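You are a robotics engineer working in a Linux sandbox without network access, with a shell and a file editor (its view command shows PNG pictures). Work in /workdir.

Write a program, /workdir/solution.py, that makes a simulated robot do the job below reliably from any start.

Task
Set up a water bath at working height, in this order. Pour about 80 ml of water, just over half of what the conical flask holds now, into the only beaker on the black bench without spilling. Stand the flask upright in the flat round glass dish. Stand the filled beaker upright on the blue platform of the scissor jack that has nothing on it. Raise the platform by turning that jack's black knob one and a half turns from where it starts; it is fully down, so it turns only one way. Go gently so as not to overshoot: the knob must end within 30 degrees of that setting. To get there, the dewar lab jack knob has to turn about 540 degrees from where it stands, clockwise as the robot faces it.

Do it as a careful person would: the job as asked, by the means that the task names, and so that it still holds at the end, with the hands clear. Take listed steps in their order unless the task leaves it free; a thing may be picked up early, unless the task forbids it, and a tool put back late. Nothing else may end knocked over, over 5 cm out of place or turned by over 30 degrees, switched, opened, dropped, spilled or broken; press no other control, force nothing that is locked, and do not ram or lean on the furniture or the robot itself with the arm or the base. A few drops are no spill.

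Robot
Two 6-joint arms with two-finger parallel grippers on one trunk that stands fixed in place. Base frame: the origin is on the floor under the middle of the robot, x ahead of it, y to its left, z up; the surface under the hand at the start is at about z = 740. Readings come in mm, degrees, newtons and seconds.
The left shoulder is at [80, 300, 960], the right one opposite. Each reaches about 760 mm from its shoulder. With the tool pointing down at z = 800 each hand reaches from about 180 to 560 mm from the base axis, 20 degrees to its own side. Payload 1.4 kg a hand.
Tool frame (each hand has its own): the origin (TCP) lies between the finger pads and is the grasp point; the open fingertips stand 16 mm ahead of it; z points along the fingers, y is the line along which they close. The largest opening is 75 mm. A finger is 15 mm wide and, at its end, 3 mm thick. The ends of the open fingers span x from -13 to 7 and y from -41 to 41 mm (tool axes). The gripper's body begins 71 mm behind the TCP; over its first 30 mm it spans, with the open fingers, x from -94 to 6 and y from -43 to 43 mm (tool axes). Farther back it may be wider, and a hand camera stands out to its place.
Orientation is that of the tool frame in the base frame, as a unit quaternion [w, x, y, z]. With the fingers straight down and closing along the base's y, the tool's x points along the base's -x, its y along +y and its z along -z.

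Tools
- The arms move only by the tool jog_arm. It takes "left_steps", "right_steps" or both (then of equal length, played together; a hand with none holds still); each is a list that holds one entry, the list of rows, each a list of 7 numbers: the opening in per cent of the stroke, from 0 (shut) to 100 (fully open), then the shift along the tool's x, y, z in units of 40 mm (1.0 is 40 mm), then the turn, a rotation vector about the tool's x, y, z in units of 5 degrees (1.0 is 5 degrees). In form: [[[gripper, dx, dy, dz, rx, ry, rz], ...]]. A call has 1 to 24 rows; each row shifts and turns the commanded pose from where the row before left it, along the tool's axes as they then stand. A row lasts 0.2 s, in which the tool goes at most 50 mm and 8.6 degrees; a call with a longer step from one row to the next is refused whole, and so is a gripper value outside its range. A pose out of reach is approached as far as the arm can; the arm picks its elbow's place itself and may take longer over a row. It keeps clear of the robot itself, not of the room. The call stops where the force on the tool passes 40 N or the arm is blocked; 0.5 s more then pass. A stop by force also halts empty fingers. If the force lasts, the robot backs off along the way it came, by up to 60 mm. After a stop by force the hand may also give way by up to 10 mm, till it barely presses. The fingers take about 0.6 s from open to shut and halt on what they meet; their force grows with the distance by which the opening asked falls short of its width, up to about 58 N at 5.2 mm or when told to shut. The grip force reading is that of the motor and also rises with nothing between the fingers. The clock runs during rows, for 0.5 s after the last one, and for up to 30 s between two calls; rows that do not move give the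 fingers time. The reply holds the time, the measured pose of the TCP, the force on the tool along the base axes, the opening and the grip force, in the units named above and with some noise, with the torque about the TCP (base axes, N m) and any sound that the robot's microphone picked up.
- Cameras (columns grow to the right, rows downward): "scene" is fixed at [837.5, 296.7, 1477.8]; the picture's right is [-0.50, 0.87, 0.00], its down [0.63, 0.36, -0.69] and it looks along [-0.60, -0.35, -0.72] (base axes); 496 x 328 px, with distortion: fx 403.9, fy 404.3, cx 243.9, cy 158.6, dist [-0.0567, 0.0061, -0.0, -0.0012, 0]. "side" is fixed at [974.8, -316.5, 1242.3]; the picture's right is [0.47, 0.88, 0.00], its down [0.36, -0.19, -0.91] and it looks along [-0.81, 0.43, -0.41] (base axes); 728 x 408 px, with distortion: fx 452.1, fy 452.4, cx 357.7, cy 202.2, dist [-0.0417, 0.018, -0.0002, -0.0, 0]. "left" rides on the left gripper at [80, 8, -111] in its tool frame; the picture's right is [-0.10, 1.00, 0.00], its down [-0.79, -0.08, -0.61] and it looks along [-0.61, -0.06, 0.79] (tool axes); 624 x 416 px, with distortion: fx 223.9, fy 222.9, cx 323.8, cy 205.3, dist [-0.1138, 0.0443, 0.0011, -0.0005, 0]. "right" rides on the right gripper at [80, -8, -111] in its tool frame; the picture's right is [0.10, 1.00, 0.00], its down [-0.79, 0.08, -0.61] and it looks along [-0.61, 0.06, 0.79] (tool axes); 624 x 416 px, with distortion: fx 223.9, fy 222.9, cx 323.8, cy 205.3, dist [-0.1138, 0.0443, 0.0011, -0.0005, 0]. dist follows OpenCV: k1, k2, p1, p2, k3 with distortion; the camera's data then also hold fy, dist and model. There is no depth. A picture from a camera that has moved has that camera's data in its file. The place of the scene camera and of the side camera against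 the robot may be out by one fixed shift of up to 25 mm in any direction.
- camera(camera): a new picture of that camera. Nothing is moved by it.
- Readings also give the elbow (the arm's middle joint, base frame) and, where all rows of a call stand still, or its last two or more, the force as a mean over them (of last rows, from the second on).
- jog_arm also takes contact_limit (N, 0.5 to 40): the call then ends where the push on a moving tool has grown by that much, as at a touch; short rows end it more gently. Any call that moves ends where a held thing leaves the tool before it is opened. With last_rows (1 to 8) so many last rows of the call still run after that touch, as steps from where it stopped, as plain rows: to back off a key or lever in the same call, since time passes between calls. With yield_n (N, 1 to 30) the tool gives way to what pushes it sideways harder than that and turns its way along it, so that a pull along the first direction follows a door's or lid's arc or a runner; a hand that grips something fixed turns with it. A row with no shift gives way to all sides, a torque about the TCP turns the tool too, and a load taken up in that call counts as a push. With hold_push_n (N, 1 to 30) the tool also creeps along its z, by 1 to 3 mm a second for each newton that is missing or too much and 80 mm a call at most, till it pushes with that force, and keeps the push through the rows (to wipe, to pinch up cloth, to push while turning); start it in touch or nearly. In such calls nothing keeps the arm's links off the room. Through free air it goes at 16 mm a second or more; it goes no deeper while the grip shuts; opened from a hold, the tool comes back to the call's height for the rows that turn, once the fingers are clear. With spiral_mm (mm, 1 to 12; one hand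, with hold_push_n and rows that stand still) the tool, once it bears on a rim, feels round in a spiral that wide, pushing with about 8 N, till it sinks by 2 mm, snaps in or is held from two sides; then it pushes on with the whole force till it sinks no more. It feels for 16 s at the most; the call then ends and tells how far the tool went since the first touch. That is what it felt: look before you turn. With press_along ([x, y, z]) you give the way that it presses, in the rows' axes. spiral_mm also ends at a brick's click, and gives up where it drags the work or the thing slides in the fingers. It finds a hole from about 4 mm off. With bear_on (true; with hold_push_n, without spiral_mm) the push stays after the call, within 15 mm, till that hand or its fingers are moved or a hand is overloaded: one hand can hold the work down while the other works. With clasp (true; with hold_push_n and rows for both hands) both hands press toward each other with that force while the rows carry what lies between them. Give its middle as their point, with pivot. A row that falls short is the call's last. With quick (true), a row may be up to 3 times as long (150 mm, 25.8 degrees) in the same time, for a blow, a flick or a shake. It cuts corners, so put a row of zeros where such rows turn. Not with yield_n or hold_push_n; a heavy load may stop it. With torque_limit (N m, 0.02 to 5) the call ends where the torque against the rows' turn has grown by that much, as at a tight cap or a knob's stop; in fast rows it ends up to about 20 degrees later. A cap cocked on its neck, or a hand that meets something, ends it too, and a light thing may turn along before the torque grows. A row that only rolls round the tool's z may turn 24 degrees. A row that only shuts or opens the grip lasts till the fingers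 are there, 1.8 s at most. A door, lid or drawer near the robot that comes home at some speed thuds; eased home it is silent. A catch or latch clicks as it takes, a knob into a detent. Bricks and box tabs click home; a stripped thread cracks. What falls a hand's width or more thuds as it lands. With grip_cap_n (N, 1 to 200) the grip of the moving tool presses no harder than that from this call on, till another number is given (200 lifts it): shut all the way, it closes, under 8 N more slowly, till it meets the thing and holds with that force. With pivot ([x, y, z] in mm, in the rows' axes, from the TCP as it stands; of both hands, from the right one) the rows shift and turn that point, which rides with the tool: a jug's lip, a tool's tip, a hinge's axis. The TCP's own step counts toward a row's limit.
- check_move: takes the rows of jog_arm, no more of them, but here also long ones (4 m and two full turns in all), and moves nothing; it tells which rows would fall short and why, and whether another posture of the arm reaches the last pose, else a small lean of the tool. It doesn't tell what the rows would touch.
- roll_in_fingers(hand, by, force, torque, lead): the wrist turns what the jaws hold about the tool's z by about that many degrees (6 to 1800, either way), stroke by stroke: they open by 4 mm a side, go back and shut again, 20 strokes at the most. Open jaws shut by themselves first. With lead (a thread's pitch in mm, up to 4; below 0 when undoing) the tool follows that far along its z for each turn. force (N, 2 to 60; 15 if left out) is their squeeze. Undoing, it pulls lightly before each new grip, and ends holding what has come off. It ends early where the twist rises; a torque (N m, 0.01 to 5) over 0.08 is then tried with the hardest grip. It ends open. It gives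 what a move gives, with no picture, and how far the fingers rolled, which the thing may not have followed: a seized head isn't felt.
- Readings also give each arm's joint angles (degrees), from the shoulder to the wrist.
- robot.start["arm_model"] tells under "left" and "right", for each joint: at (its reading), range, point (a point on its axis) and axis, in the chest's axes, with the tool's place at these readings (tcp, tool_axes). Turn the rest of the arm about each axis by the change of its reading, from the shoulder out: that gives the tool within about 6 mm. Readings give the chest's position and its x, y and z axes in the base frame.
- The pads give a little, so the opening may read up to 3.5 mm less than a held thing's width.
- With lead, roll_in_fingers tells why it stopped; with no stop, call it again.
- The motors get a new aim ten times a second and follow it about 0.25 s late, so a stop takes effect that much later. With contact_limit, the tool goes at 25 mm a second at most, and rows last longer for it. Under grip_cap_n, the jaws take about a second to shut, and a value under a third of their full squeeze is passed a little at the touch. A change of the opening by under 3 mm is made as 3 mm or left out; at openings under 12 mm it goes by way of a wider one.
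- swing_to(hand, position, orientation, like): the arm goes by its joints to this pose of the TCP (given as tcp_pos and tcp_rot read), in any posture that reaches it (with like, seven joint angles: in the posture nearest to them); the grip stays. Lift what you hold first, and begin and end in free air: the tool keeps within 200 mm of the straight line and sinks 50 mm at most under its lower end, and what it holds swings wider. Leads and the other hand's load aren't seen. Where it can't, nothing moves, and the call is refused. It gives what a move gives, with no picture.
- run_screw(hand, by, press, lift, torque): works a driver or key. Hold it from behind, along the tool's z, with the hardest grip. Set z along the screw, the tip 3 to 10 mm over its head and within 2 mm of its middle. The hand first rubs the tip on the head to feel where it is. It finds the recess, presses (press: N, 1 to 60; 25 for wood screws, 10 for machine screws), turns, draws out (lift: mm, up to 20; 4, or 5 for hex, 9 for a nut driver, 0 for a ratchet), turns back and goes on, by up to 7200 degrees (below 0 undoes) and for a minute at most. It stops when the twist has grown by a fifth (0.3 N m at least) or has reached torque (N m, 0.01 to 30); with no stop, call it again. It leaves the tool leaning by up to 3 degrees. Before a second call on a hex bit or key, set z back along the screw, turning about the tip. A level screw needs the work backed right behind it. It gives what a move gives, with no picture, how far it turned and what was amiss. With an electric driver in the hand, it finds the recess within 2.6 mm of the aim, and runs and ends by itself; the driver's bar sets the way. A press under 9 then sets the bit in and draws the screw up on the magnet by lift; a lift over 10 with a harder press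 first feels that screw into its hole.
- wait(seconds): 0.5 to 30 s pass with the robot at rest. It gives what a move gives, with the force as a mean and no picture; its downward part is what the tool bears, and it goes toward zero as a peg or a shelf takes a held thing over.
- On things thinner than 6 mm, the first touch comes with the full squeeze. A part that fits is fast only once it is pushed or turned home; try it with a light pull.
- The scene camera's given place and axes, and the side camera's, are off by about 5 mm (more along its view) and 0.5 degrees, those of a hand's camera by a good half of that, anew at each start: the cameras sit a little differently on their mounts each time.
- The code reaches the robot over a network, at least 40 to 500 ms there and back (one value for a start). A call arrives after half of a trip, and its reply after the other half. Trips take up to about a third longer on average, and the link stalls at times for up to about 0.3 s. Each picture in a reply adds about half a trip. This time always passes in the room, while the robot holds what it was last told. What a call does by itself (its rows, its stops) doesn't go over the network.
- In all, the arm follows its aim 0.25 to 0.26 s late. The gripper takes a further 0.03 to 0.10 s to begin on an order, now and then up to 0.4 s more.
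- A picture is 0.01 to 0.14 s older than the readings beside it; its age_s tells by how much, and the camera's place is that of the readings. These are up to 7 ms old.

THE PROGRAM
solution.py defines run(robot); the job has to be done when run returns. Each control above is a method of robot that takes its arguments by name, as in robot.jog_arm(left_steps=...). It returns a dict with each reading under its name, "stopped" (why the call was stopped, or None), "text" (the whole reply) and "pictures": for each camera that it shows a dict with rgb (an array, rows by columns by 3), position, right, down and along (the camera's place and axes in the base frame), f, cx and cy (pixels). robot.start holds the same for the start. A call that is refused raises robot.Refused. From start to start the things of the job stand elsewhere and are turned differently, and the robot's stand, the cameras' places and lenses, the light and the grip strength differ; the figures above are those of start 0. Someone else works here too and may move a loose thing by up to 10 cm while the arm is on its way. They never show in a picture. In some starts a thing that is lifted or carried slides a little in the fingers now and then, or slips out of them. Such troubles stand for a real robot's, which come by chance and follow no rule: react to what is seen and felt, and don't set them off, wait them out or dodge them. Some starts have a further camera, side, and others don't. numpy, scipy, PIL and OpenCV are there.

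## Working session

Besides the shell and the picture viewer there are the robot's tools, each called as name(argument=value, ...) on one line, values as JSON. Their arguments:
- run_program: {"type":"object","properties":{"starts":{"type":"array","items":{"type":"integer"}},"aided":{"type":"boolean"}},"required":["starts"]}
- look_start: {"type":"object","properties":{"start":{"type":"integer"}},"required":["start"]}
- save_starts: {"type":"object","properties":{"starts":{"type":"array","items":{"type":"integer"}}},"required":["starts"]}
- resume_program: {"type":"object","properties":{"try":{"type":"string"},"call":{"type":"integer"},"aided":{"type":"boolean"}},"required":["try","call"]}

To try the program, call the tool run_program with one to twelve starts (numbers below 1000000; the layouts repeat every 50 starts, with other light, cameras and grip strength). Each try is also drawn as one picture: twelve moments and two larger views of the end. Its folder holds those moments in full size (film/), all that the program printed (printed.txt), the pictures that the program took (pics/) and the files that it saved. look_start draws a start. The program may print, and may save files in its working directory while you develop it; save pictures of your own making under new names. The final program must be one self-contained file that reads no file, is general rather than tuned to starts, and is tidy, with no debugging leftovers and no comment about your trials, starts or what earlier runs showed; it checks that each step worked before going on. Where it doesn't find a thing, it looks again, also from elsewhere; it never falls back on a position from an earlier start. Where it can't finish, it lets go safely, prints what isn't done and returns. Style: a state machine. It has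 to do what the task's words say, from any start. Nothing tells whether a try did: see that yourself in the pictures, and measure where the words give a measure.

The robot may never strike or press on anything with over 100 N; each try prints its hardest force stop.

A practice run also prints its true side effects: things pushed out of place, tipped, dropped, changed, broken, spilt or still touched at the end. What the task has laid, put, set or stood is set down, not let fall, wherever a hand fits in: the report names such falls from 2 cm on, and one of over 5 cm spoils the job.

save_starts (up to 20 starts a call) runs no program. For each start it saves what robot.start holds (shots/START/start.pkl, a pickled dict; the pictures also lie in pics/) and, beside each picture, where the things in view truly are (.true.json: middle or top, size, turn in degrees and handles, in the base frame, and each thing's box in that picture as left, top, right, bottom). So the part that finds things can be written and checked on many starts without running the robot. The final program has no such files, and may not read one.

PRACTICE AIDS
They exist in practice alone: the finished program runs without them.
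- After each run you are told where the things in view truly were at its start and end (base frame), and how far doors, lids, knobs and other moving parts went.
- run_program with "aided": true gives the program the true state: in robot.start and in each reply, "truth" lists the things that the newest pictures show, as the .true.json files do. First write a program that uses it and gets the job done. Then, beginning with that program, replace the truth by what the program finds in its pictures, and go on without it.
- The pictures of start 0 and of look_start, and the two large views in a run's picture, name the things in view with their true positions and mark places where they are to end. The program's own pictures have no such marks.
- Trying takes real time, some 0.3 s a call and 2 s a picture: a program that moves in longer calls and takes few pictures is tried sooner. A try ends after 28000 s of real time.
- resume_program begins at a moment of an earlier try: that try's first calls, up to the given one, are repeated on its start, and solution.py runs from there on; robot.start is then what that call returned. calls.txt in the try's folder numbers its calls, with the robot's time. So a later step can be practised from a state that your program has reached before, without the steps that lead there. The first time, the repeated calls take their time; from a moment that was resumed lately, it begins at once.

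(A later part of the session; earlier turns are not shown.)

```bash
cd /workdir && cat src/p9_job.py
```

```text
# ---------------------------------------------------------------- the job

WANTED_ML, WANTED_TURN = 80.0, 540.0
FLASK_KG, BEAKER_KG = 0.26, 0.09  # as they stand at the start
POURING_DIPS, FLASK_DIPS, BEAKER_DIPS = (15, 25, 40), (55, 40, 70), (35, 45, 30)
POISED = (55.0, 62.0)  # tilt and extra height at which the flask arrives over the beaker
BRIMMING, STEEPEST = 70.0, 104.0  # tilts between which the water runs
POUR_SWEEP = ((96.0, 0.0), POISED, (80.0, 0.0), (55.0, 0.0), (68.0, 0.0))
PINCH_RADIUS = 27.0  # from the knob's axis to the TCP
LONGEST_STROKE = 35.0  # well under the angle from lobe to lobe, so that the lobes tell how far the knob has followed
SEEKING = np.array([(-4.5, 0, 0), (0, 4, 0), (4, 0, 0), (0, -4, 0), (-3, -1, 0), (2.5, 0, 0)])  # mm from the dish's middle


def pouring(beaker, way, grasp, tilt, higher=0.0):
    """The tool's pose with the flask's lip over the beaker, tipped toward the azimuth way[0] and spun by way[1]."""
    az, spin = way
    tip = turn(tilt * heading(az + 90))
    above_rim = np.interp(tilt, (50, 60, 70, 80, 90), (64, 49, 38, 30, 26)) + higher
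    lip = beaker + (BEAKER.height + above_rim) * UP + 2 * heading(az)
    return compose((lip - tip @ (145 * UP + 16 * heading(az)), tip @ rot_z(az + spin)), invert(grasp))


def at_knob(jack, angle, side, turned, radius):
    """Tool pose with the fingers on the knob's two faces, `angle` degrees from straight above toward the jack's left."""
    outward = jack.R @ rot_x(-angle)[:, 2]
    closing = side * jack.R[:, 0]
    centre = jack.to_base([KNOB_X, 0, KNOB_Z + KNOB_RISE * turned])
    return centre + radius * outward, np.c_[np.cross(outward, closing), closing, -outward]


class Job(Hands):
    """A state machine: each state does one step, checks it, and returns the state that follows."""

    MOST_STATES, MOST_TROUBLES = 80, 10

    def __init__(self, robot):
        super().__init__(robot)
        self.pourer, self.pouring_dip = "right", POURING_DIPS[0]
        self.poured, self.dish_offset = 0.0, np.zeros(3)
        self.turned, self.unseen_turn, self.doubtful_miss, self.first_phase = 0.0, 0.0, 0.0, None
        self.open_steps = [("pouring 80 ml into the beaker", self.arrange, [FLASK, BEAKER, DISH]),
                           ("standing the flask in the dish", self.stand_flask, [FLASK, BEAKER, DISH]),
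                           ("standing the beaker on the jack", self.stand_beaker, [BEAKER]),
                           ("turning the knob", self.turn_knob, [])]

    @property
    def helper(self):
        return OTHER[self.pourer]

    def run(self):
        state, troubles = self.prepare, 0
        for _ in range(self.MOST_STATES):
            try:
                state = state()
            except (Trouble, self.robot.Refused) as trouble:
                print("Trouble:", trouble)
                state, troubles = self.recover, troubles + 1
            if state is None or troubles == self.MOST_TROUBLES:
                break
        self.withdraw()
        for name, *_ in self.open_steps:
            print("Not done:", name)

    # ---- states

    def prepare(self):
        self.find_jack()
        self.survey([FLASK, BEAKER, DISH])
        self.pourer = "left" if self.jack.to_own(self.places[FLASK])[1] > 0 else "right"
        return self.next_step

    def next_step(self):
        return self.open_steps[0][1] if self.open_steps else None

    def step_done(self):
        del self.open_steps[0]
        return self.next_step

    def recover(self):
        """Frees the hands and takes stock of the bench again."""
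        if self.calibration.jack is None:
            return self.prepare
        for hand in SIDE:
            self.free_hand(hand)
        for hand in SIDE:
            self.park(hand)
        loose = self.open_steps[0][2]
        if loose and all(self.places.get(thing, BENCH * UP)[2] == BENCH for thing in loose):
            self.survey(loose)
        return self.next_step

    def arrange(self):
        """Sees that the beaker stands where the flask can be tipped over it."""
        self.pourer, self.pouring_dip, _ = self.plan_transfer(FLASK, [self.places[FLASK]], [self.pourer, self.helper], POURING_DIPS)
        grasp, place = nominal_grasp(FLASK, self.pouring_dip), self.locate(BEAKER, self.helper)
        if place[2] == BENCH and self.plan_pour(place, grasp, 9):
            return self.pour
        hand, dip, _ = self.plan_transfer(BEAKER, [place], [self.helper], BEAKER_DIPS)
        for needed in (14, 9):
            for spot in self.spare_places(hand, BEAKER, nominal_grasp(BEAKER, dip), place, needed):
                if self.plan_pour(spot, grasp, needed):
                    self.take(hand, BEAKER, dip, BEAKER_KG + self.poured / 1000)
                    self.stand(hand, spot)
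                    self.locate(BEAKER, hand)
                    return self.pour
        raise Trouble("there is no place to pour")

    def pour(self):
        arm, watcher = self.arms[self.pourer], self.arms[self.helper]
        if arm.thing is None:
            self.take(self.pourer, FLASK, self.pouring_dip, FLASK_KG - self.poured / 1000)
        known = self.places[BEAKER]
        plan = self.plan_pour(known, arm.grasp, 9) or self.plan_pour(known, arm.grasp, 3)
        if not plan:
            return self.put_flask_back
        way, watch = plan
        self.go(self.helper, watch)
        self.carry(self.pourer, pouring(known, way, arm.grasp, *POISED))
        if self.follow_tipped_flask(self.pourer, self.check_grip(self.pourer)):
            raise Trouble("the flask has turned in the fingers")
        beaker = self.spot(BEAKER, watcher.look())
        if beaker is None or apart(beaker, known) > 8:
            self.locate(BEAKER, self.helper)
            return self.pour
        self.places[BEAKER] = beaker
        try:
            filled = self.fill(beaker, way)
        finally:
            self.tip_to(beaker, way, POISED[0], 2.5)
            arm.move(pouring(beaker, way, arm.grasp, *POISED), 12)
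            self.follow_tipped_flask(self.pourer, arm.look())
        if not filled:
            return self.pour
        self.step_done()
        return self.put_flask_back

    def put_flask_back(self):
        """Stands the flask where it can be taken again with steep fingers."""
        steep = nominal_grasp(FLASK, FLASK_DIPS[0])
        self.put_back(self.pourer, lambda place: self.plan_grip(self.pourer, FLASK, place, steep)[1] > 6)
        return self.next_step

    def stand_flask(self):
        """Takes the flask anew with steep fingers, so that the camera shows its foot, and feels it into the dish."""
        self.park(self.helper)
        if FLASK in self.leans:
            return self.lift_flask_off
        if self.places[FLASK][2] == BENCH + IN_DISH:
            return self.check_flask
        dish = self.locate(DISH, self.pourer)
        hand, dip, _ = self.plan_transfer(FLASK, [dish + IN_DISH * UP], [self.pourer, self.helper], FLASK_DIPS)
        self.take(hand, FLASK, dip, FLASK_KG - self.poured / 1000)
        self.seat_flask(hand, self.aim_at_dish(hand))
        return self.check_flask

    def lift_flask_off(self):
        """Moves a flask that sits badly from the dish to the bench, where it can be taken straight again."""
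        hand, dip, _ = self.plan_transfer(FLASK, [self.places[FLASK]], [self.pourer], FLASK_DIPS)
        self.take(hand, FLASK, dip, FLASK_KG - self.poured / 1000)
        return self.put_flask_back

    def check_flask(self):
        foot = self.places[FLASK]
        views = list(filter(None, [self.look_at(self.pourer, foot + 40 * UP, swing, 45, 260) for swing in (-25, 30)]))
        match, place, lean = FLASK.fit_lean(views, foot)
        if match < FLASK.threshold:
            self.places[FLASK] = at_height(foot, BENCH)
            raise Trouble("the flask is not seen in the dish")
        dish, match = DISH.search(views, plan_grid(place, 60, 3.0, BENCH).reshape(-1, 3))
        beside = match > DISH.threshold and apart(dish, place) > 14
        if beside or np.linalg.norm(lean) > 5:
            self.places[FLASK], self.leans[FLASK] = place, lean
            self.places[DISH] = dish if beside else self.places[DISH]
            self.dish_offset += 0 if beside else 4 * unit(np.cross(lean, UP))
            raise Trouble("the flask does not sit in the dish")
        self.park(self.pourer)
        return self.step_done

    def stand_beaker(self):
        if self.well_on_platform(self.locate(BEAKER, self.helper)):
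            return self.check_beaker
        toward = unit(at_height(arm_root(self.helper) - self.jack.origin, 0))
        goals = [at_height(self.jack.origin + offset * toward, PLATE_TOP) for offset in (0, 15, 30)]
        hand, dip, goal = self.plan_transfer(BEAKER, goals, [self.helper, self.pourer], BEAKER_DIPS)
        self.take(hand, BEAKER, dip, BEAKER_KG + self.poured / 1000)
        self.stand(hand, goal)
        return self.check_beaker

    def check_beaker(self):
        for hand, swing in itertools.product((self.helper, self.pourer), (0, 30)):
            view = self.look_at(hand, self.places[BEAKER] + 30 * UP, swing, 45, 260)
            place = view and self.spot(BEAKER, view)
            if place is not None and self.well_on_platform(place):
                return self.step_done
        raise Trouble("the beaker is not seen on the platform")

    def well_on_platform(self, place):
        return place[2] == PLATE_TOP and (abs(self.jack.to_own(place)[:2]) < PLATE_HALF - BEAKER.radius - 10).all()

    def turn_knob(self):
        for hand in SIDE:
            self.park(hand)
        hand, side, first, last = self.plan_strokes()
        watcher, watch = self.plan_knob_view(hand, side, first, last)
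        self.arms[hand].grip(34)
        for _ in range(int(1.3 * WANTED_TURN / (first - last)) + 6):
            self.go(watcher, watch)
            self.read_knob(self.arms[watcher])
            left = WANTED_TURN - self.turned
            if abs(left) < 8:
                return self.step_done
            stroke, middle = left / np.ceil(abs(left) / (first - last)), (first + last) / 2
            self.stroke(hand, side, middle + stroke / 2, middle - stroke / 2)
        raise Trouble("the knob does not follow the hand")

    def withdraw(self):
        """Leaves both hands empty and clear, as far as that can be done safely."""
        for action, hand in itertools.product((self.free_hand, self.park) if self.open_steps else (self.park,), SIDE):
            try:
                action(hand)
            except (Trouble, self.robot.Refused) as trouble:
                print("Trouble:", trouble)

    # ---- pouring

    def plan_pour(self, beaker, grasp, needed):
        """A way of tipping the flask over a beaker, and a pose to watch it from, with this margin; or None.

        Tipped sideways, the flask cannot sink about the pads; tipped forward, its stream misses the lower finger.
        """
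        hand, arm = self.pourer, self.arms[self.pourer]
        room = self.room(hand, [FLASK, BEAKER], PARKED)
        room.posts.append((beaker, 27, BENCH + 80))
        bearing, load = azimuth(beaker - arm_root(hand)), balls_at(FLASK.balls(), grasp)
        spins = np.array([61, 53]) - 0.4 * dip_of(grasp)
        ways = [(bearing + side * a, -side * spin) for spin in spins for a in range(50, 141, 10) for side in (1, -1)]
        sweeps = [[pouring(beaker, way, grasp, *stage) for stage in POUR_SWEEP] for way in ways]
        margins = np.array([self.margin(hand, sweep, room, 35, load, needed) for sweep in sweeps])
        for i in np.argsort(-np.minimum(margins, 15), kind="stable")[:8]:
            if margins[i] > needed:
                watch = self.plan_watch(beaker, np.array([np.vstack([
                    arm_balls(arm, arm.joints(pose), 35), balls_at(load, pose)]) for pose in sweeps[i]]))
                if watch is not None:
                    return ways[i], watch
        return None

    def plan_watch(self, beaker, swept):
        """A pose clear of the pouring arm's sweep from which the helper sees the water rise, best against bare bench; or None."""
        hand, point = self.helper, beaker + 25 * UP
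        room = self.room(hand, [BEAKER])
        room.posts.append((beaker, BEAKER.radius, BENCH + BEAKER.height))
        room.other_arm = np.vstack([room.other_arm, *swept])
        sight = Room(self.jack, other_arm=np.vstack(swept[[0, 2]]))
        options = []
        for az in azimuth(beaker - arm_root(hand)) + np.arange(-90, 91, 15):
            behind = np.array([[*(beaker + rot_z(az) @ [ahead, aside, 2]), 0] for ahead in (58, 102) for aside in (-24, 24)])
            backdrop = min(sight.gaps(behind, False).min(), self.jack.to_own(behind[:, :3])[:, 0].min() - BENCH_EDGE, 0) / 2
            options += [(distance / 20 + abs(roll) / 20 + elevation / 4 - backdrop, az, elevation, distance, 25, roll)
                        for elevation in (28, 36) for distance in (240, 280, 320) for roll in (0, -40, 40)]
        for _, *option in sorted(options):
            pose = look_pose(hand, point, *option)
            if self.margin(hand, [pose], room, enough=8) > 8:
                eye = pose[0] + pose[1] @ CAMERA_PLACE[hand]
                line = np.array([[*(point + (eye - point) * t), 15] for t in np.linspace(0.2, 0.9, 8)])
                if sight.gaps(line, False).min() > 0:
                    return pose
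        return None

    def tip_to(self, beaker, way, tilt, pace):
        """Tips the flask about its lip, by `pace` degrees a row."""
        arm = self.arms[self.pourer]
        now = np.arccos(compose(arm.aim, arm.grasp)[1][2, 2]) / DEG
        stations = [pouring(beaker, way, arm.grasp, t) for t in np.linspace(now, tilt, int(abs(tilt - now) / 5) + 2)]
        arm.lead(smooth([arm.aim] + stations, 4 * pace, pace))

    def fill(self, beaker, way):
        """Tips the flask little by little until the beaker holds enough. Returns False if the beaker is lost to view."""
        arm, watcher = self.arms[self.pourer], self.arms[self.helper]
        tilt = BRIMMING
        self.tip_to(beaker, way, tilt, 2.5)
        arm.settle(tolerance=3)
        views = [watcher.glance() for _ in range(2)]
        place, match = BEAKER.refine(views, beaker)
        gauge = LevelGauge(views, place, self.poured)

        def read(pause, count):
            self.robot.wait(seconds=pause)
            views = [watcher.glance() for _ in range(count)]
            content = float(np.median([gauge.millilitres(view) for view in views]))
            if BEAKER.refine(views[-1:], place)[1] < 0.55 * BEAKER.threshold or content > self.poured + 50:
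                return False
            self.poured, arm.mass = content, FLASK_KG - content / 1000
            return True

        while match > 0.7 * BEAKER.threshold and tilt < STEEPEST:
            tilt += 1.8 if self.poured == 0 else np.clip((WANTED_ML - self.poured) / 25, 0.4, 1.3)
            self.tip_to(beaker, way, tilt, 0.5)
            if not read(*((1.0, 1) if self.poured < 45 else (2.5, 2))):
                return False
            if self.poured > WANTED_ML - 3:
                self.tip_to(beaker, way, tilt - 7, 1.5)
                if not read(5.0, 3):
                    return False
                if self.poured > WANTED_ML - 5:
                    return True
        if tilt < STEEPEST:
            return False
        raise Trouble("the water does not run")

    # ---- the dish

    def plan_dish_view(self, hand):
        """A tool pose near the dish from which the camera sees it past the held flask, or None."""
        arm, dish, room = self.arms[hand], self.places[DISH], self.room(hand, other=PARKED)
        az = self.plan_grip(hand, FLASK, dish + IN_DISH * UP, arm.grasp)[0]
        if az is None:
            raise Trouble("the dish is out of reach")
        rim = dish + np.array([50 * heading(a) for a in range(0, 360, 30)])

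        def poses_of(option):
            swing, ahead, aside, height = option
            pose = holding(dish + rot_z(az + swing) @ [ahead, aside, height], az + swing, arm.grasp)
            eye = pose[0] + pose[1] @ CAMERA_PLACE[hand]
            seen = (rim - eye) @ pose[1] @ CAMERA_AXES[hand]
            seen = seen[:, :2] / seen[:, 2:]
            clear = (seen[:, 1] > -0.95).all() and (seen[:, 1] < -0.1).all() and (abs(seen[:, 0]) < 1.2).all()
            return [pose] if clear and not room.hides(eye, dish) else [moved(pose, 1e4 * UP)]

        options = [(swing, ahead, aside, height) for height in (30, 65, 100) for swing in (0, -20, 20, -45, 45)
                   for ahead in (0, -30, -60, -90, -130) for aside in (-110, 110)]
        option, margin = self.best(hand, options, poses_of, room, arm.width, arm.load_balls, 15)
        return poses_of(option)[0] if margin >= 3 else None

    def aim_at_dish(self, hand):
        """Looks at the dish and the held flask in one picture. Returns the place to aim the flask's foot at."""
        for _ in range(3):
            known, pose = self.places[DISH], self.plan_dish_view(hand)
            if pose is None:
                return known
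            self.carry(hand, pose)
            dish = self.spot(DISH, self.check_grip(hand))
            if dish is None:
                break
            self.places[DISH] = dish
            if apart(dish, known) < 7:
                return dish
        raise Trouble("the dish is not where it was")

    def seat_flask(self, hand, dish):
        """Sets the foot lightly on the rim and slides it once round the middle; once it has dropped in, the dish goes along."""
        arm = self.arms[hand]
        az = self.bring(hand, dish, 32)
        seen = self.spot(DISH, self.check_grip(hand))
        if seen is not None and apart(seen, dish) > 20:
            self.places[DISH] = seen
            raise Trouble("the dish has been moved")
        path = dish + self.dish_offset + SEEKING @ rot_z(az).T
        arm.move(holding(path[0] + (ON_RIM + 9) * UP, az, arm.grasp), 4)
        arm.settle()
        if self.touch_down(hand, path[0] + ON_RIM * UP, az) is None:
            raise Trouble("the flask finds no rim")
        for goal in path[1:]:
            for _ in range(7):
                way, press = at_height(goal - arm.load_pose[0], 0), arm.pose[0][2] - arm.aim[0][2]
                if np.linalg.norm(way) < 1.6:
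                    break
                arm.lead([moved(arm.aim, 2 * unit(way) + np.clip(press - 3.5, -1, 1) * UP)])
        self.places[DISH] = at_height(arm.load_pose[0], BENCH)
        self.let_go(hand, self.places[DISH] + IN_DISH * UP)

    # ---- the knob

    def plan_strokes(self):
        """The hand, the way round it is held, and the first and last angle of a stroke amid the widest free arc."""
        def margin(hand, side, angle):
            room, least = self.room(hand, other=PARKED), np.inf
            for radius in (PINCH_RADIUS, 55, 73):
                q = self.calibration.joints_for(hand, at_knob(self.jack, angle, side, 0, radius))
                if joint_margin(q) < 0:
                    return -1.0
                least = min(least, joint_margin(q) + 3, room.gaps(arm_balls(self.arms[hand], q, 34)[FAR_FROM_TIPS]).min())
            return least

        angles = np.arange(-50, 56, 2.5)
        margins = {way: np.array([margin(*way, angle) for angle in angles]) for way in itertools.product(SIDE, (1, -1))}
        for needed, shortest in ((8, 25), (5, 15), (2, 10)):
            runs = [(*way, angles[run.stop - 1], angles[run.start]) for way, row in margins.items()
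                    for run, in ndimage.find_objects(ndimage.label(row > needed)[0])]
            runs = [run for run in runs if run[2] - run[3] >= shortest]
            if runs:
                hand, side, first, last = max(runs, key=lambda run: run[2] - run[3])
                spare = max(0.0, first - last - LONGEST_STROKE) / 2
                return hand, side, first - spare, last + spare
        raise Trouble("the knob is out of reach")

    def plan_knob_view(self, hand, side, first, last):
        """The hand and pose that see the knob's face best; the idle hand has to keep clear of the strokes."""
        arm, centre, idle_room = self.arms[hand], self.jack.to_base([KNOB_FACE, 0, KNOB_Z]), self.room(OTHER[hand])
        idle_room.other_arm = np.vstack([arm_balls(arm, arm.joints(at_knob(self.jack, a, side, 0, r)), 34)
                                         for a in np.linspace(first, last, 6) for r in (PINCH_RADIUS, 73)])
        options = []
        for watcher, room, bonus in ((OTHER[hand], idle_room, 0.1), (hand, None, 0.0)):
            pose = self.viewpoint(watcher, centre, self.jack.yaw, 30, 230, 30, room)
            if pose is not None:
                facing = unit(centre - pose[0] - pose[1] @ CAMERA_PLACE[watcher]) @ self.jack.R[:, 0]
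                options.append((facing + bonus, watcher, pose))
        if not options:
            raise Trouble("the knob cannot be seen")
        return max(options, key=lambda option: option[0])[1:]

    def read_knob(self, arm):
        """Corrects the count of degrees by where the lobes are seen; a large correction needs two pictures in a row."""
        arm.rest()
        phase, match = lobe_phase(arm.glance(), self.jack, KNOB_Z + KNOB_RISE * self.turned)
        if match < 0.4:
            return
        if self.first_phase is None:
            self.first_phase = phase - self.turned
        miss = wrap(phase - self.first_phase - self.turned, 360 / LOBES)
        if abs(miss) > 8:
            slipped = self.doubtful_miss - np.clip(self.unseen_turn, -LONGEST_STROKE, LONGEST_STROKE) / 3
            miss = slipped + wrap(miss - slipped, 360 / LOBES)
        if abs(miss) > 8 and not self.doubtful_miss:
            self.doubtful_miss = miss
        else:
            self.turned, self.doubtful_miss = self.turned + miss, 0.0
        self.unseen_turn = 0.0

    def stroke(self, hand, side, first, last):
        """Pinches the knob's faces, swings the hand round its axis, and lets go."""
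        arm = self.arms[hand]

        def pose(angle, radius, more=0.0):
            return at_knob(self.jack, angle, side, self.turned + more, radius)

        def angle_now():
            outward = -arm.pose[1][:, 2] @ self.jack.R
            return np.arctan2(outward[1], outward[2]) / DEG

        if self.at_the_knob(hand):
            arm.lead(smooth([arm.aim] + [pose(a, 55) for a in np.linspace(angle_now(), first, 6)], 15, 6))
        else:
            self.go(hand, pose(first, 73))
        radius = PINCH_RADIUS
        for _ in range(4):
            arm.move(pose(first, radius), 7)
            short = (pose(first, PINCH_RADIUS)[0] - arm.pose[0]) @ arm.pose[1][:, 2]
            if short < 2:
                break
            radius -= min(short, 4)
        arm.grip(0)
        if not 10 < arm.width < 24:
            raise Trouble("the fingers missed the knob")
        before = angle_now()
        try:
            arm.lead(smooth([pose(a, radius, first - a) for a in np.linspace(first, last, 13)], 10, 4))
        finally:
            swung = 0.97 * (before - angle_now())
            self.turned, self.unseen_turn = self.turned + swung, self.unseen_turn + swung
        arm.grip(34)
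        arm.move(pose(last, 55), 9)


def run(robot):
    Job(robot).run()
```

```bash
cd /workdir && cat src/p7_rig.py src/p6_plan.py
```

```text
# ---------------------------------------------------------------- both arms in the room

PARKED = np.array([-8.0, 0, 85, 60, 90, 0])
SURVEY_VIEWS = (((-70, 230, -30, 58, 330), (-150, 320, 0, 62, 290), (-70, 230, 25, 55, 330)),
                ((20, 220, 0, 55, 280), (-170, 120, 0, 60, 280), (-120, 420, 0, 62, 280)))
OTHER = {"left": "right", "right": "left"}
JACK_VIEWS = ((0, 52, 320), (-45, 58, 290), (35, 50, 335), (-20, 65, 300), (15, 45, 360))


class Rig:
    """The two arms, what is known of the bench, and the moves and looks that the steps are made of."""

    def __init__(self, robot):
        self.robot = robot
        self.calibration = Calibration()
        self.arms = {hand: Arm(robot, hand, self.calibration) for hand in SIDE}
        self.places, self.leans = {}, {}
        self.rough_jack, self.ceiling = None, 925.0

    @property
    def jack(self):
        return self.calibration.jack or self.rough_jack

    def axes_of(self, thing):
        return turn(self.leans.get(thing, np.zeros(3)))

    def room(self, hand, without=(), other=None):
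        """What this hand must keep clear of; `other` stands in for the other arm's joint angles."""
        neighbour = self.arms[OTHER[hand]]
        posts = [(place, radius, place[2] + top) for thing, place in self.places.items() if thing not in without
                 for radius, top in thing.posts]
        if other is None or neighbour.thing is not None:
            other = neighbour.q
        balls = arm_balls(neighbour, other, neighbour.width)
        if neighbour.thing is not None:
            balls = np.vstack([balls, balls_at(neighbour.thing.balls(), neighbour.load_pose)])
        return Room(self.jack, posts, balls, self.ceiling)

    def go(self, hand, pose):
        """Takes an empty hand to a pose by a free way; the other arm makes room if it must."""
        arm = self.arms[hand]
        q = arm.joints(pose)
        if self.room(hand).arm_gaps(arm_balls(arm, q)).min() < 15:
            self.park(OTHER[hand])
        path = find_route(arm, q, self.room(hand))
        if path is None and self.park(OTHER[hand]):
            path = find_route(arm, q, self.room(hand))
        if path is None:
            raise Trouble("the %s arm has no free way" % hand)
        arm.sag = np.zeros(6)
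        if arm.follow_joints(path):
            raise Trouble("the %s arm was stopped on its way" % hand)

    def park(self, hand):
        """Draws an empty arm back out of the way. Returns whether it moved."""
        arm = self.arms[hand]
        if arm.thing is not None or abs(arm.target - PARKED).max() < 1:
            return False
        path = find_route(arm, PARKED, self.room(hand))
        if path is None:
            return False
        arm.sag = np.zeros(6)
        arm.follow_joints(path)
        arm.regain_step()
        return True

    def viewpoint(self, hand, point, az, elevation, distance, above=22.0, room=None):
        """The free pose nearest to the wanted one from which the hand's camera sees a point, or None."""
        room = room or self.room(hand, other=PARKED)
        options = sorted(itertools.product((0, -10, 10, -20, 20, -35, 35, -50, 50), (0, -6, 6, -13, 13, 20),
                                           (0, -20, 20, -40, 40), (0, 40)),
                         key=lambda o: abs(o[0]) + 2 * abs(o[1]) + abs(o[2]) / 4 + o[3] / 2)
        for more_az, more_elevation, roll, more_distance in options:
            pose = look_pose(hand, point, az + more_az, elevation + more_elevation, distance + more_distance, above, roll)
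            q = self.calibration.joints_for(hand, pose)
            eye = pose[0] + pose[1] @ CAMERA_PLACE[hand]
            if joint_margin(q) > 5 and room.clearance(self.arms[hand], q) > 15 and not room.hides(eye, point):
                return pose
        return None

    def look_at(self, hand, point, swing, elevation, distance, spread=0.3):
        """A picture of a point, taken `swing` degrees off the line from the shoulder, inward if positive."""
        az = azimuth(point - arm_root(hand)) + swing * SIDE[hand]
        pose = self.viewpoint(hand, point, az, elevation, distance)
        if pose is None:
            return None
        self.go(hand, pose)
        return self.arms[hand].look(spread)

    def find_jack(self):
        """Finds the jack and calibrates both arms against it."""
        for arm in self.arms.values():
            arm.grip(75)
            arm.move(moved(arm.aim, max(0.0, 960 - arm.aim[0][2]) * UP))
            arm.regain_step()
        first = [View(name, picture) for name, picture in self.robot.start["pictures"].items()]
        for view in first:
            if view.name in SIDE:
                view.hide_hand(75)
        self.rough_jack = find_platform(first, (540, 0), 300)[0]
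        self.calibration.jack = None
        if not any(self.sight_jack(hand) for hand in ("right", "left")):
            raise Trouble("the empty scissor jack was not found")
        for hand in ("right", "left"):
            self.calibrate(hand)

    def sight_jack(self, hand):
        """Looks for the platform with one hand, and tells by its sides' lengths which way the jack faces."""
        for spot in (self.rough_jack.origin, (540, 0), (540, -200), (540, 200)):
            view = self.look_at(hand, at_height(spot, PLATE_TOP), 0, 52, 320)
            jack, share = find_platform([view], spot, 260) if view else (None, 0)
            if share > 0.6:
                break
        else:
            return False
        self.rough_jack = jack
        views = [view] + [self.look_at(hand, at_height(jack.origin, PLATE_TOP), *way) for way in JACK_VIEWS[1:3]]
        trials = []
        for yaw in (jack.yaw - 90, jack.yaw, jack.yaw + 90):
            if abs(yaw) < 70:
                trial = Calibration(Jack(*jack.origin[:2], yaw))
                for view in filter(None, views):
                    trial.add(copy.deepcopy(view), 1.3 if len(trial.views) < 2 else 0.5)
                trials.append(trial)
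        best = max(trials, key=Calibration.merit)
        if len(best.views) >= 2:
            vars(self.calibration).update(vars(best))
        return self.calibration.jack is not None

    def calibrate(self, hand):
        for way in JACK_VIEWS:
            count = sum(view.name == hand for view in self.calibration.views)
            if count >= 3:
                return
            self.look_at(hand, at_height(self.jack.origin, PLATE_TOP), *way, spread=1.3 if count < 2 else 0.5)
        if sum(view.name == hand for view in self.calibration.views) < 2:
            raise Trouble("the %s camera could not be aligned with the jack" % hand)

    def free_places(self, thing, centre, half, cell, unsure=(), ruled_out=()):
        """Places on the bench round `centre` where the thing could be standing."""
        places = plan_grid(centre, half, cell, BENCH).reshape(-1, 3)
        room = Room(self.jack, [(place, other.radius, BENCH + 50) for other, place in self.places.items()
                                if other not in (thing, *unsure) and place[2] < BENCH + 20]
                    + [(place, 0, BENCH + 50) for place in ruled_out])
        gap = room.gaps(np.c_[places + 6 * UP, np.zeros(len(places))], bench=False)
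        own = self.jack.to_own(places)
        return places[(gap > thing.radius - 12) & (own[:, 0] > BENCH_EDGE) & (own[:, 0] < 190) & (abs(own[:, 1]) < 520)]

    def search(self, thing, views, places):
        """The best of these places for a thing, and its match. Taller glassware is masked, as its rings mislead."""
        poses = {other: (place, self.axes_of(other)) for other, place in self.places.items()}
        poses.update({arm.thing: arm.load_pose for arm in self.arms.values() if arm.thing is not None})
        views = [copy.copy(view) for view in views if view is not None]
        for view, other in itertools.product(views, poses):
            if other.height > thing.height:
                other.hide_in(view, poses[other])
        return thing.search(views, places.reshape(-1, 3), self.axes_of(thing))

    def spot(self, thing, view):
        """Where one picture shows the thing near its last known place, or None."""
        known = self.places[thing]
        places = self.free_places(thing, known, 125, 3.0) if known[2] == BENCH else plan_grid(known, 60, 3.0, known[2])
        place, match = self.search(thing, [view], places)
        return place if match > thing.threshold else None

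    def survey(self, things, ruled_out=()):
        """Searches the work area for these things from more and more viewpoints, in the end on the platform too."""
        missing, views = list(things), {hand: [] for hand in SIDE}
        self.ceiling = 890.0
        for ways in SURVEY_VIEWS:
            for hand in SIDE:
                for ahead, aside, *way in ways:
                    views[hand].append(self.look_at(hand, self.jack.to_base([ahead, aside * SIDE[hand], BENCH]), *way))
                self.park(hand)
            for thing in list(missing):
                areas = [(hand, self.free_places(thing, self.jack.to_base([-30, 250 * side, 0]), 300, 4.0, missing, ruled_out))
                         for hand, side in SIDE.items()]
                if ways is SURVEY_VIEWS[-1]:
                    areas += [(hand, self.jack.to_base(plan_grid((0, 0), 100, 4.0, PLATE_TOP))) for hand in SIDE]
                self.leans.pop(thing, None)
                place, match = max((self.search(thing, views[hand], places) for hand, places in areas), key=lambda found: found[1])
                if match > thing.threshold:
                    self.places[thing] = place
                    missing.remove(thing)
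            if not missing:
                self.ceiling = None
                return
        raise Trouble("not found: the " + ", the ".join(thing.name for thing in missing))

    def locate(self, thing, hand):
        """Looks at a thing from close by until two looks in a row agree on where it stands."""
        last, ruled_out = self.places.get(thing), []
        for attempt in range(3):
            if attempt or thing not in self.places:
                self.survey([thing], ruled_out)
            for swing in (0, -30, 25):
                view = self.look_at(hand, self.places[thing] + 0.3 * thing.height * UP, swing, 52, 260)
                place = view and self.spot(thing, view)
                if place is not None:
                    self.places[thing] = place
                    if last is not None and np.linalg.norm(place - last) < 7:
                        return place
                    last = place
            ruled_out.append(self.places[thing])
        raise Trouble("the %s could not be located" % thing.name)

    def margin(self, hand, poses, room, opening=75.0, load=None, enough=-90.0):
        """The least of joint margin (degrees) and clearance (mm) over these poses; stops early below `enough`."""
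        least = np.inf
        for pose in poses:
            q = self.calibration.joints_for(hand, pose)
            least = min(least, joint_margin(q))
            if least > enough:
                least = min(least, room.clearance(self.arms[hand], q, opening, load))
            if least <= enough:
                break
        return least

    def best(self, hand, options, poses_of, room, opening=75.0, load=None, plenty=25.0):
        """The first of the options with plenty of margin, else the one with the most: (option, margin)."""
        best = (None, -20.0)
        for option in options:
            margin = self.margin(hand, poses_of(option), room, opening, load, best[1])
            if margin > best[1]:
                best = (option, margin)
            if margin >= plenty:
                break
        return best

    def carry(self, hand, goal):
        """Takes the held thing to a tool pose in free air: up as far as needed, round the shoulder, and down."""
        arm, root = self.arms[hand], arm_root(hand)
        start = arm.aim

        def route(height, inward):
            ends = [(at_height(p, max(p[2], height)), R) for p, R in (start, goal)]
            bearings, radii = zip(*((azimuth(p - root), np.hypot(*(p - root)[:2])) for p, _ in ends))
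            turning = [rot_z(-bearing) @ R for bearing, (_, R) in zip(bearings, ends)]
            swing, twist = wrap(bearings[1] - bearings[0]), turn_of(turning[1] @ turning[0].T)
            across = [(at_height(root + (np.interp(t, (0, 1), radii) - inward * np.sin(np.pi * t)) * heading(bearings[0] + swing * t),
                                 np.interp(t, (0, 1), (ends[0][0][2], ends[1][0][2]))),
                       rot_z(bearings[0] + swing * t) @ turn(twist * t) @ turning[0]) for t in np.linspace(0, 1, 13)]
            return [start, *across, goal]

        def poses_of(option):
            stations = route(*option)
            return [pose for a, b in zip(stations, stations[1:]) for pose in between(a, b, 25, 8)]

        lowest = max(start[0][2], goal[0][2])
        options = [(lowest + up, inward) for up in (0, 30, 60, 100, 140) for inward in (0, 50, -50, 100, -100)]
        for enough in (6.0, 0.0):
            room = self.room(hand)
            wanted = min(15.0, self.margin(hand, (start, goal), room, arm.width, arm.load_balls) - 1)
            option, margin = self.best(hand, options, poses_of, room, arm.width, arm.load_balls, wanted)
            if margin >= min(wanted, enough) and margin > -12:
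                return arm.convey(smooth(route(*option), 14, 3))
            self.park(OTHER[hand])
        raise Trouble("there is no free way for the %s" % arm.thing.name)


# ---------------------------------------------------------------- what the arms must keep clear of

SHOULDER_PLATE = ((-100, -450, 795), (168, 450, 853))
BENCH_EDGE = -238.0
FAR_FROM_TIPS = np.r_[3:5, 8:28]  # among the balls that cover an arm


def look_pose(hand, point, az, elevation, distance, above=22.0, roll=0.0):
    """Tool pose whose camera looks toward `az` and down at a point that lies `above` degrees up the picture."""
    sight = rot_z(az) @ rot_y(90 + elevation)
    R = sight @ rot_z(90 + roll) @ rot_x(-above) @ CAMERA_AXES[hand].T
    return point - distance * sight[:, 2] - R @ CAMERA_PLACE[hand], R


def arm_balls(arm, q, opening=75.0):
    """Balls (x, y, z, radius) that cover the arm at these joint readings; the first ten are the fingers."""
    points, R = arm.calibration.true_chain(arm.hand, q)
    g = opening / 2
    tool = np.array([(x, s * (g + y), z, r) for s in (1, -1) for x, y, z, r in (
        (-3, 2, 8, 9), (-10, 7, -20, 15), (-15, 13, -55, 20), (-50, 13, -60, 17), (-82, 13, -64, 12))]
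        + [(x, y, -84, 24) for x in (-22, -66) for y in (-24, 24)]
        + [(-44, 0, z, 35) for z in (-115, -145, -175)]
        + [(88, 0, -121, 24), (50, 0, -125, 11), (20, 0, -125, 11)], float)
    upward = unit(points[3] - points[2])
    outward = np.cross(upward, rot_z(-SIDE[arm.hand] * q[0])[:, 1])
    links = [(*(points[3] + 55 * outward), 42), (*points[2], 45), (*points[1], 50)]
    links += [(*(points[1] + (points[2] - points[1]) * t), 38) for t in (0.25, 0.5, 0.75)]
    links += [(*(points[0] + (points[1] - points[0]) * t), 40) for t in (0.4, 0.7)]
    return np.vstack([balls_at(tool, (points[-1], R)), links])


def box_gap(points, low, high):
    d = np.maximum(np.asarray(low) - points, points - np.asarray(high))
    return np.linalg.norm(np.maximum(d, 0), axis=1) + np.minimum(d.max(1), 0)


def post_gap(points, place, radius, top):
    d = np.c_[np.linalg.norm(points[:, :2] - place[:2], axis=1) - radius, points[:, 2] - top]
    return np.linalg.norm(np.maximum(d, 0), axis=1) + np.minimum(d.max(1), 0)


class Room:
    """Free space: above the bench, off the robot, the jack, the glassware and the clutter round the work area."""

    def __init__(self, jack, posts=(), other_arm=None, ceiling_of_unknown=None):
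        self.jack, self.posts, self.other_arm, self.unknown = jack, list(posts), other_arm, ceiling_of_unknown

    def hides(self, eye, point):
        """Whether the robot's body, or a tall thing that stands elsewhere, is in the way of a look at a point."""
        share = np.linspace(0, 1, 15)
        line = eye + (point - eye) * share[:, None]
        tall = [post for post in self.posts if apart(post[0], point) > 75 and post[2] > point[2] + 50]
        return (np.min([box_gap(line, *SHOULDER_PLATE)] + [post_gap(line, *post) for post in tall], axis=0) < 42 * share).any()

    def gaps(self, balls, bench=True):
        p, own = balls[:, :3], self.jack.to_own(balls[:, :3])
        gaps = [p[:, 2] - BENCH * bench,
                box_gap(p, *SHOULDER_PLATE),
                post_gap(p, np.array([-40.0, 0]), 40, 2000),
                box_gap(own, (*-PLATE_HALF, 0), (*PLATE_HALF, PLATE_TOP)),
                box_gap(own, (-128, -28, 0), (0, 28, PLATE_TOP)),
                box_gap(own, (139, 124, 0), (900, 900, 905)), box_gap(own, (60, 360, 0), (900, 900, 818)) - 27,
                box_gap(own, (115, -900, 0), (900, -280, 935)), box_gap(own, (0, -900, 0), (900, -325, 785)),
                box_gap(own, (-120, -900, 0), (900, -570, 960))]
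        gaps += [post_gap(p, *post) for post in self.posts]
        if self.unknown is not None:
            gaps.append(box_gap(own, (-250, -900, 0), (900, 900, self.unknown)))
        gaps = np.min(gaps, axis=0) - balls[:, 3]
        return gaps if self.other_arm is None else np.minimum(gaps, self.arm_gaps(balls))

    def arm_gaps(self, balls):
        apart = np.linalg.norm(balls[:, None, :3] - self.other_arm[None, :, :3], axis=2) - self.other_arm[:, 3]
        return apart.min(1) - balls[:, 3] - 15

    def clearance(self, arm, q, opening=75.0, load=None):
        """Least gap, in mm, between the room and the arm with the balls that it carries (tool axes)."""
        balls = arm_balls(arm, q, opening)
        carried = balls[:0] if load is None else balls_at(load, arm.calibration.true_pose(arm.hand, q))
        outer = np.vstack([balls[:22], carried])
        return min(self.gaps(np.vstack([balls, carried])).min(),
                   (post_gap(outer[:, :3], arm_root(arm.hand), 62, 1010) - outer[:, 3]).min())


def joint_line(hand, a, b, step=30.0, angle=7.0):
    """Joint angles from a (left out) to b, in steps that move the tool by about `step` mm and `angle` degrees."""
    poses = [forward(hand, a + (b - a) * t) for t in np.linspace(0, 1, 5)]
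    need = max(max(np.linalg.norm(v[0] - u[0]) / step, np.linalg.norm(turn_of(u[1].T @ v[1])) / angle)
               for u, v in zip(poses, poses[1:]))
    n = max(1, int(np.ceil(4 * need)))
    return [a + (b - a) * k / n for k in range(1, n + 1)]


def find_route(arm, goal, room, wanted=15.0):
    """A path of joint angles for the empty hand: direct, or by way of raised postures. None if all are blocked."""
    hand, start = arm.hand, arm.target

    def raised(q, up, back=0.0):
        p, R = forward(hand, q)
        for share in (1.0, 0.7, 0.4):
            for lean in (0, 10, 20, 35):
                higher = inverse(hand, (p + share * (up * UP - back * R[:, 2]),
                                        turn(-lean * rot_z(-SIDE[hand] * q[0])[:, 1]) @ R))
                if joint_margin(higher) > 0:
                    return higher
        return q

    at_start, at_goal = (room.clearance(arm, q, arm.width) - 2 for q in (start, goal))
    tucked = np.array([(start[0] + goal[0]) / 2, 0, 80, 60, 90, (start[5] + goal[5]) / 2])
    ways = [[]] + [via for way in ((45, 30), (60, 0), (110, 60), (130, 0), (220, 0)) for via in (
        [raised(start, *way)], [raised(goal, *way)], [raised(start, *way), raised(goal, *way)])]
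    ways += [[raised(start, *way), *middle, raised(goal, *way)] for way in ((110, 60), (130, 0))
             for middle in ([tucked], [np.r_[start[0], tucked[1:]], np.r_[goal[0], tucked[1:]]])]
    best = (None, -6.0)
    for via in ways:
        stations = [start, *via, goal]
        path = [q for a, b in zip(stations, stations[1:]) for q in joint_line(hand, a, b)]
        gone = np.cumsum([np.linalg.norm(forward(hand, a)[0] - forward(hand, b)[0]) for a, b in zip([start] + path, path)])
        needed = np.minimum(wanted, np.minimum(at_start + gone / 8, max(at_goal, 0) + (gone[-1] - gone) / 8))
        spare = min(room.clearance(arm, q, arm.width) - gap for q, gap in zip(path, needed))
        if spare > best[1]:
            best = (path, spare)
        if spare >= 0:
            break
    return best[0]
```

```bash
cd /workdir && cat dev/dry.py; echo ------; cat dev/dry_extra.py; echo -----; cat dev/e12.py; echo ----; cat dev/trace.py; echo; cat dev/log.py; cat dev/sum.py
```

```text
"""Offline dry run of the state machine: ideal arms, ideal perception."""
exec(open('/workdir/dev/load.py').read())
import traceback
class FakeRobot:
    class Refused(Exception): pass
    def __init__(s):
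        s.start={}
        for h in SIDE:
            s.start.update({h+'_tcp_rot':[0,0,1,0],h+'_tcp_pos':[395,300*SIDE[h],886],h+'_joint angles':[0,26.7,0,93,60.3,90,0],h+'_grip_width':75,h+'_contact_force':[0,0,0]})
    def wait(s,seconds): W['t']+=seconds
W={}
class FakeView:
    def __init__(s,arm):
        p,R=arm.pose;s.name=arm.hand;s.p=p+R@CAMERA_PLACE[arm.hand];s.R=R@CAMERA_AXES[arm.hand]
def audit(arm,q):
    job=W['job'];posts=[(p,r-(3 if t is BEAKER else 0),p[2]+top) for t,p in W['at'].items() if t is not arm.thing and t not in W['skip'] for r,top in t.posts]
    o=job.arms[OTHER[arm.hand]]
    b=arm_balls(arm,q,arm.width)
    room=Room(job.jack,posts);gi=10+room.gaps(b[10:]).argmin();g=room.gaps(b[10:]).min();ga=Room(job.jack,other_arm=arm_balls(o,o.q,o.width)).arm_gaps(b).min()+15
    for k,v in(('body',g),('arms',ga),('joint',joint_margin(q))):
        if v<W['min'].get(k,(99,))[0]: W['min'][k]=(round(v),sys._getframe(3).f_code.co_name+'<'+sys._getframe(4).f_code.co_name+'<'+W['state']+(' b%d %s'%(gi,job.jack.to_own(b[gi,:3]).round()) if k=='body' else ''))
def follow(s,path,**o):
    for q in path:
        if len(path)>1: audit(s,q)
        s.target=q
    s.q=s.target;s.reading=s.command=forward(s.hand,s.q);W['t']+=.2*len(path)+.9
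    if s.thing is FLASK:
        t=np.arccos(min(1,s.load_pose[1][2,2]))/DEG;W['ml']=max(W['ml'],W['fill']-np.interp(t,(76,79,82,85,88,91,97),(197,166,134,103,74,47,10)))
Arm.follow_joints=follow
def send(s,c,**o):
    W['t']+=.2*len(c)+.9;s.q=s.target;s.reading=forward(s.hand,s.q);s.width=s.opening*.75
    if s.opening==0:
        near=[t for t,p in W['at'].items() if np.linalg.norm((p-s.pose[0])[:2])<32 and t in GRIP_WIDTH]
        s.width=GRIP_WIDTH[s.thing or near[0]] if s.thing or near else 15
Arm._send=send
def look(s,spread=0): W['t']+=1.9;W['looks']+=1;return FakeView(s)
Arm.look=Arm.glance=look
def find_jack(s): s.calibration.jack=W['jack']
Rig.find_jack=find_jack
def search(s,views,places,axes=None):
    p=W['at'][s];ok=len(places) and np.linalg.norm(places-p,axis=1).min()<6
    return (p.copy(),1.0) if ok else (p,0.)
Glass.search=search
Glass.refine=lambda s,v,p,a=None:(W['at'][s].copy(),1.)
_let=Job.let_go
def let_go(s,hand,*a):
    t=s.arms[hand].thing;W['at'][t]=a[0];W['n_'+t.name]=W.get('n_'+t.name,0)+1;return _let(s,hand,*a)
Job.let_go=let_go
exec(open('/workdir/dev/dry_extra.py').read())
def layout(s):
    T=start_truth(s);J=T['dewar lab jack top'];j=Jack(J['top'][0],J['top'][1],J['yaw']+90);return j,tru(s,j)
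def dry(s,jitter=0,seed=0):
    j,P=layout(s);rng=np.random.default_rng(seed*100+s)
    W.clear();W.update(jack=j,at={GL[k]:p for k,p in P.items()},t=0,looks=0,ml=0,fill=145,min={},skip=(),state='',note=[])
    job=W['job']=Job(FakeRobot())
    if jitter:
        job.calibration.jack=j;job.places=dict(W['at']);t=list(GL.values())[rng.integers(3)]
        c=job.free_places(t,W['at'][t],100,5);d=np.linalg.norm(c-W['at'][t],axis=1)
        room=Room(j,[(p,o.radius,800) for o,p in W['at'].items() if o is not t]);g=room.gaps(np.c_[c+6*UP,0*d],False)
        c=c[(d>50)&(d<100)&(g>t.radius+jitter)&(j.to_own(c)[:,0]>BENCH_EDGE+t.radius-20)]
        if jitter<0:
            t=(BEAKER,DISH)[-jitter-1];c=plan_grid(W['at'][t],100,3,BENCH).reshape(-1,3);d=np.linalg.norm(c-W['at'][t],axis=1)
            g=real_gap(j.to_own(c),35 if t is BEAKER else 44,[(j.to_own(p),o.radius) for o,p in W['at'].items() if o is not t])
            c=c[(d>40)&(d<100)&(g>4)&(g<14)&(j.to_own(c)[:,0]>BENCH_EDGE+t.radius+15)]
        if len(c): W['at'][t]=c[rng.integers(len(c))];W['note'].append((t.name,j.to_own(W['at'][t])[:2].round().tolist()))
        job.places={}
    for h in SIDE: job.calibration.errors[h][:6]=rng.normal(0,1,6)*Calibration.SPREAD[:6]*(seed>0)
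    state=job.prepare;t0=time.time();seq=[]
    try:
        while state and len(seq)<35: W['state']=state.__name__;seq.append(W['state']);state=state()
        r='ok' if state is None else 'LOOP'
    except Trouble as e: r='FAIL %s: %s @%s'%(W['state'],e,'/'.join(f.name for f in traceback.extract_tb(e.__traceback__)[2:]))
    return '%d %s t=%.0f cpu=%.0f looks=%d ml=%.0f moves=%s %s %s'%(s,r,W['t'],time.time()-t0,W['looks'],W['ml'],W.get('n_beaker',0),W['min'],W['note']+[W.get('kv')])
if __name__=='__main__':
    from multiprocessing import Pool
    S=eval(sys.argv[1]);jit=int(sys.argv[2]) if len(sys.argv)>2 else 0;seed=int(sys.argv[3]) if len(sys.argv)>3 else 0
    with Pool(2) as p:
        R=p.starmap(dry,[(s,jit,seed) for s in S],1)
    import re
    for r in R:
        if len(S)<6 or ' ok ' not in r or min(map(int,re.findall(r"\((-?\d+), '",r)))<0: print(r)
    print('ok',sum(' ok ' in r for r in R),'of',len(R),'moved',[r.split()[0] for r in R if 'moves=1' not in r],'knob views',sorted(int(a) for r in R for a in re.findall(r"t', (\d+)\)\]",r)),'cpu max',max(int(re.search('cpu=(\\d+)',r)[1]) for r in R),'t max',max(int(re.search(' t=(\\d+)',r)[1]) for r in R))
------
LevelGauge.__init__=lambda s,v,p,d:None
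LevelGauge.millilitres=lambda s,v:W['ml']
def fit_in_hand(thing,view,tool,grasp,*a): return 1.,grasp
Glass.fit_lean=lambda s,v,p:(1.1,p,np.zeros(3))
def touch_down(s,hand,place,az):
    a=s.arms[hand];a.move(holding(place,az,a.grasp),3);return place[2]
Hands.touch_down=touch_down
def lobe_phase(view,jack,h):
    W['kv']=(view.name,int(np.arccos(unit(jack.to_base([KNOB_FACE,0,h])-view.p)@jack.R[:,0])/DEG));return W['job'].turned%(360/7),1.
if os.environ.get('LEAN'):
    def fit_lean(s,v,p):
        W['nl']=W.get('nl',0)+1
        return 1.1,p,(12*heading(np.random.uniform(0,360)) if W['nl']<3 else np.zeros(3))
    Glass.fit_lean=fit_lean
    _cf=Job.check_flask
    def check_flask(s):
        try: return _cf(s)
        except Trouble: return s.recover
    Job.check_flask=check_flask
Glass.hide_in=lambda *a:None
Arm.regain_step=lambda s:None
def real_gap(own,r,others):
    p=np.c_[own[:,:2],np.full(len(own),760)]
    g=[box_gap(p,(*-PLATE_HALF,0),(*PLATE_HALF,900)),box_gap(p,(-133,-27,0),(0,27,900)),box_gap(p,(138,130,0),(900,900,900)),
       post_gap(p,np.array([60,360]),30,900),post_gap(p,np.array([60,440]),30,900),box_gap(p,(4,-470,0),(92,-330,900)),box_gap(p,(120,-900,0),(900,-285,900)),
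       p[:,0]-BENCH_EDGE+10]+[post_gap(p,o,ro,900) for o,ro in others]
    return np.min(g,0)-r
-----

SHUT=66
_grip=Arm.grip
def grip(self,w): _grip(self,SHUT if w==0 else w)
Arm.grip=grip
def run(robot):
    job=JOB[0]=Job(Spy(robot))
    c=job.calibration;c.jack=Jack(*(568.3735986514076, 2.1307232141288, 0.12103116323872945));c.errors={k:np.array(v) for k,v in {'left': [-0.3235, 0.6653, 1.5447, 1.8313, 0.5306, -6.0652, 3.9743, -4.9103, 4.1766, 0.8785, -0.5128, 0.0275, 1.5242, 1.7202, -1.8928, -0.2002, 0.0726, 0.0264], 'right': [0.4328, 0.7434, 0.5951, 0.3228, 1.8538, -1.6972, -3.9908, 4.9473, 4.4297, -0.5151, -0.1048, 0.0909, -3.0711, 0.0634, -0.2944, 0.007, 0.0943, -0.023]}.items()};c.add=lambda v,s:None
    job.ceiling=None;job.poured=76;job.places={FLASK:np.array([416.,-297,751.5]),DISH:np.array([416.,-297,740]),BEAKER:np.array([364.,164.5,740])}
    a=job.arms['left']
    def B(): return [(t['centre'],t['tilt']) for t in LAST[0]['truth'] or [] if t['name']=='lab beaker']
    try:
        for x in job.arms.values(): x.regain_step()
        job.locate(BEAKER,'left');job.take('left',BEAKER,35,.166);a.grasp=nominal_grasp(BEAKER,35)
        job.bring('left',at_height(job.jack.origin,PLATE_TOP),28)
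    except Trouble as e: print(str(e)[27:75])
    finally:
        a.rest();robot.wait(seconds=1);a.rest()
        for r in QLOG[-4:]: print(round(r['t'],1),r['tag'].split('/')[-1],r['pose'][0].round(0),'w',r['width'],'gf',r['gf'],[(t['centre'],t['tilt']) for t in r['truth'] or [] if t['name']=='lab beaker'])
        finish(job)
----
import traceback,functools
TRACE=[];JOB=[None]
def tr(*a): TRACE.append('  '*TAG[0].count('/')+'%.0f '%LAST[0].get('time_s',0)+' '.join(map(str,a)))
def tv(name,key):
    for r in [LAST[0]]+QLOG[::-1][:30]:
        for t in r.get('truth') or []:
            if t['name']==name: return t.get(key)
def traced(cls,name,show=True):
    f=getattr(cls,name)
    @functools.wraps(f)
    def g(self,*a,**k):
        old=TAG[0];TAG[0]=(old+'/' if old else '')+name
        try:
            r=f(self,*a,**k)
            if show: tr(name,[getattr(x,'name',x) for x in a if isinstance(x,(str,Glass,int))],'->',getattr(r,'__name__',r if not isinstance(r,View) else ''),note(self,name))
            return r
        except Exception as e:
            tr(name,'!!',repr(e));raise
        finally: TAG[0]=old
    setattr(cls,name,g)
def note(job,name):
    if name=='read_knob': return 'KNOB sum %.1f truth %s'%(job.turned,tv('dewar lab jack knob','now'))
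    if name=='survey': return {k.name:v.round(1).tolist() for k,v in job.places.items()}
    if name=='let_go': return [(n[:7],tv(n,'centre'),tv(n,'tilt')) for k,n in NAMES]
    if name in('take','check_grip'): return [(a.width,round(dip_of(a.grasp),1)) for a in job.arms.values() if a.thing]
    return ''
for n in 'prepare survey locate spot arrange pour fill put_flask_back stand_flask check_flask stand_beaker turn_knob take stand let_go read_knob plan_strokes check_grip recover free_hand withdraw seat_flask aim_at_dish touch_down lower check_beaker'.split(): traced(Job,n)
for n in 'find_jack plan_pour plan_watch carry stroke close_in tip_to'.split(): traced(Job,n,False)
_ml=LevelGauge.millilitres
def millilitres(s,v):
    r=_ml(s,v);a=JOB[0].arms[JOB[0].pourer];tr('ML %.1f floor %.2f tilt %.1f true %s'%(r,s.floor,np.arccos(a.load_pose[1][2,2])/DEG,tv('conical flask','tilt')));return r
LevelGauge.millilitres=millilitres
_fit=fit_in_hand
def fit_in_hand(thing,view,tool,grasp,*a):
    m,g=_fit(thing,view,tool,grasp,*a);tr('FIT',thing.name,'foot shift',((g[0]-grasp[0])@grasp[1]).round(1),'ddip %.1f m %.2f'%(dip_of(g)-dip_of(grasp),m),'true tilt',tv(dict(NAMES)[thing.name],'tilt'));return m,g
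_lp=lobe_phase
def lobe_phase(*a):
    r=_lp(*a);tr('lobes %.0f m %.2f'%r);return r
_fl=Glass.fit_lean
def fl(s,*a):
    r=_fl(s,*a);tr('LEAN m %.2f'%r[0],r[1],r[2],'true',tv('conical flask','tilt'));return r
Glass.fit_lean=fl
def finish(job):
    dump(job);open('trace.txt','w').write('\n'.join(TRACE)+'\n')

def run(robot):
    job=JOB[0]=Job(Spy(robot))
    try: job.run()
    finally: finish(job)
import sys,glob,re
for run in sys.argv[1:]:
  for d in sorted(glob.glob('/workdir/runs/%s_start*'%run)):
    try: L=open(d+'/trace.txt').read().split('\n')
    except OSError: print(d,'no trace');continue
    ml=[l.split() for l in L if ' ML ' in l]
    print(d.split('/')[-1],'ML last',[m[2] for m in ml[-3:]],'max true tilt',max([int(m[8]) for m in ml if m[8]!='None'] or [0]),'first water',next((m[8] for m in ml if float(m[2])>0),None),'floor',ml and ml[0][4])
    kn=[re.findall(r'sum (\S+) truth (\S+)',l)[0] for l in L if 'KNOB' in l]
    print('   knob err',[round(float(a)-float(b)) for a,b in kn if b!='None'],'minmatch',min([float(l.split()[-1]) for l in L if ' lobes ' in l] or [0]))
    for l in L:
        if ('!!' in l and not l.startswith(' ')) or 'LEAN' in l: print('   ',l.strip()[:200])
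```

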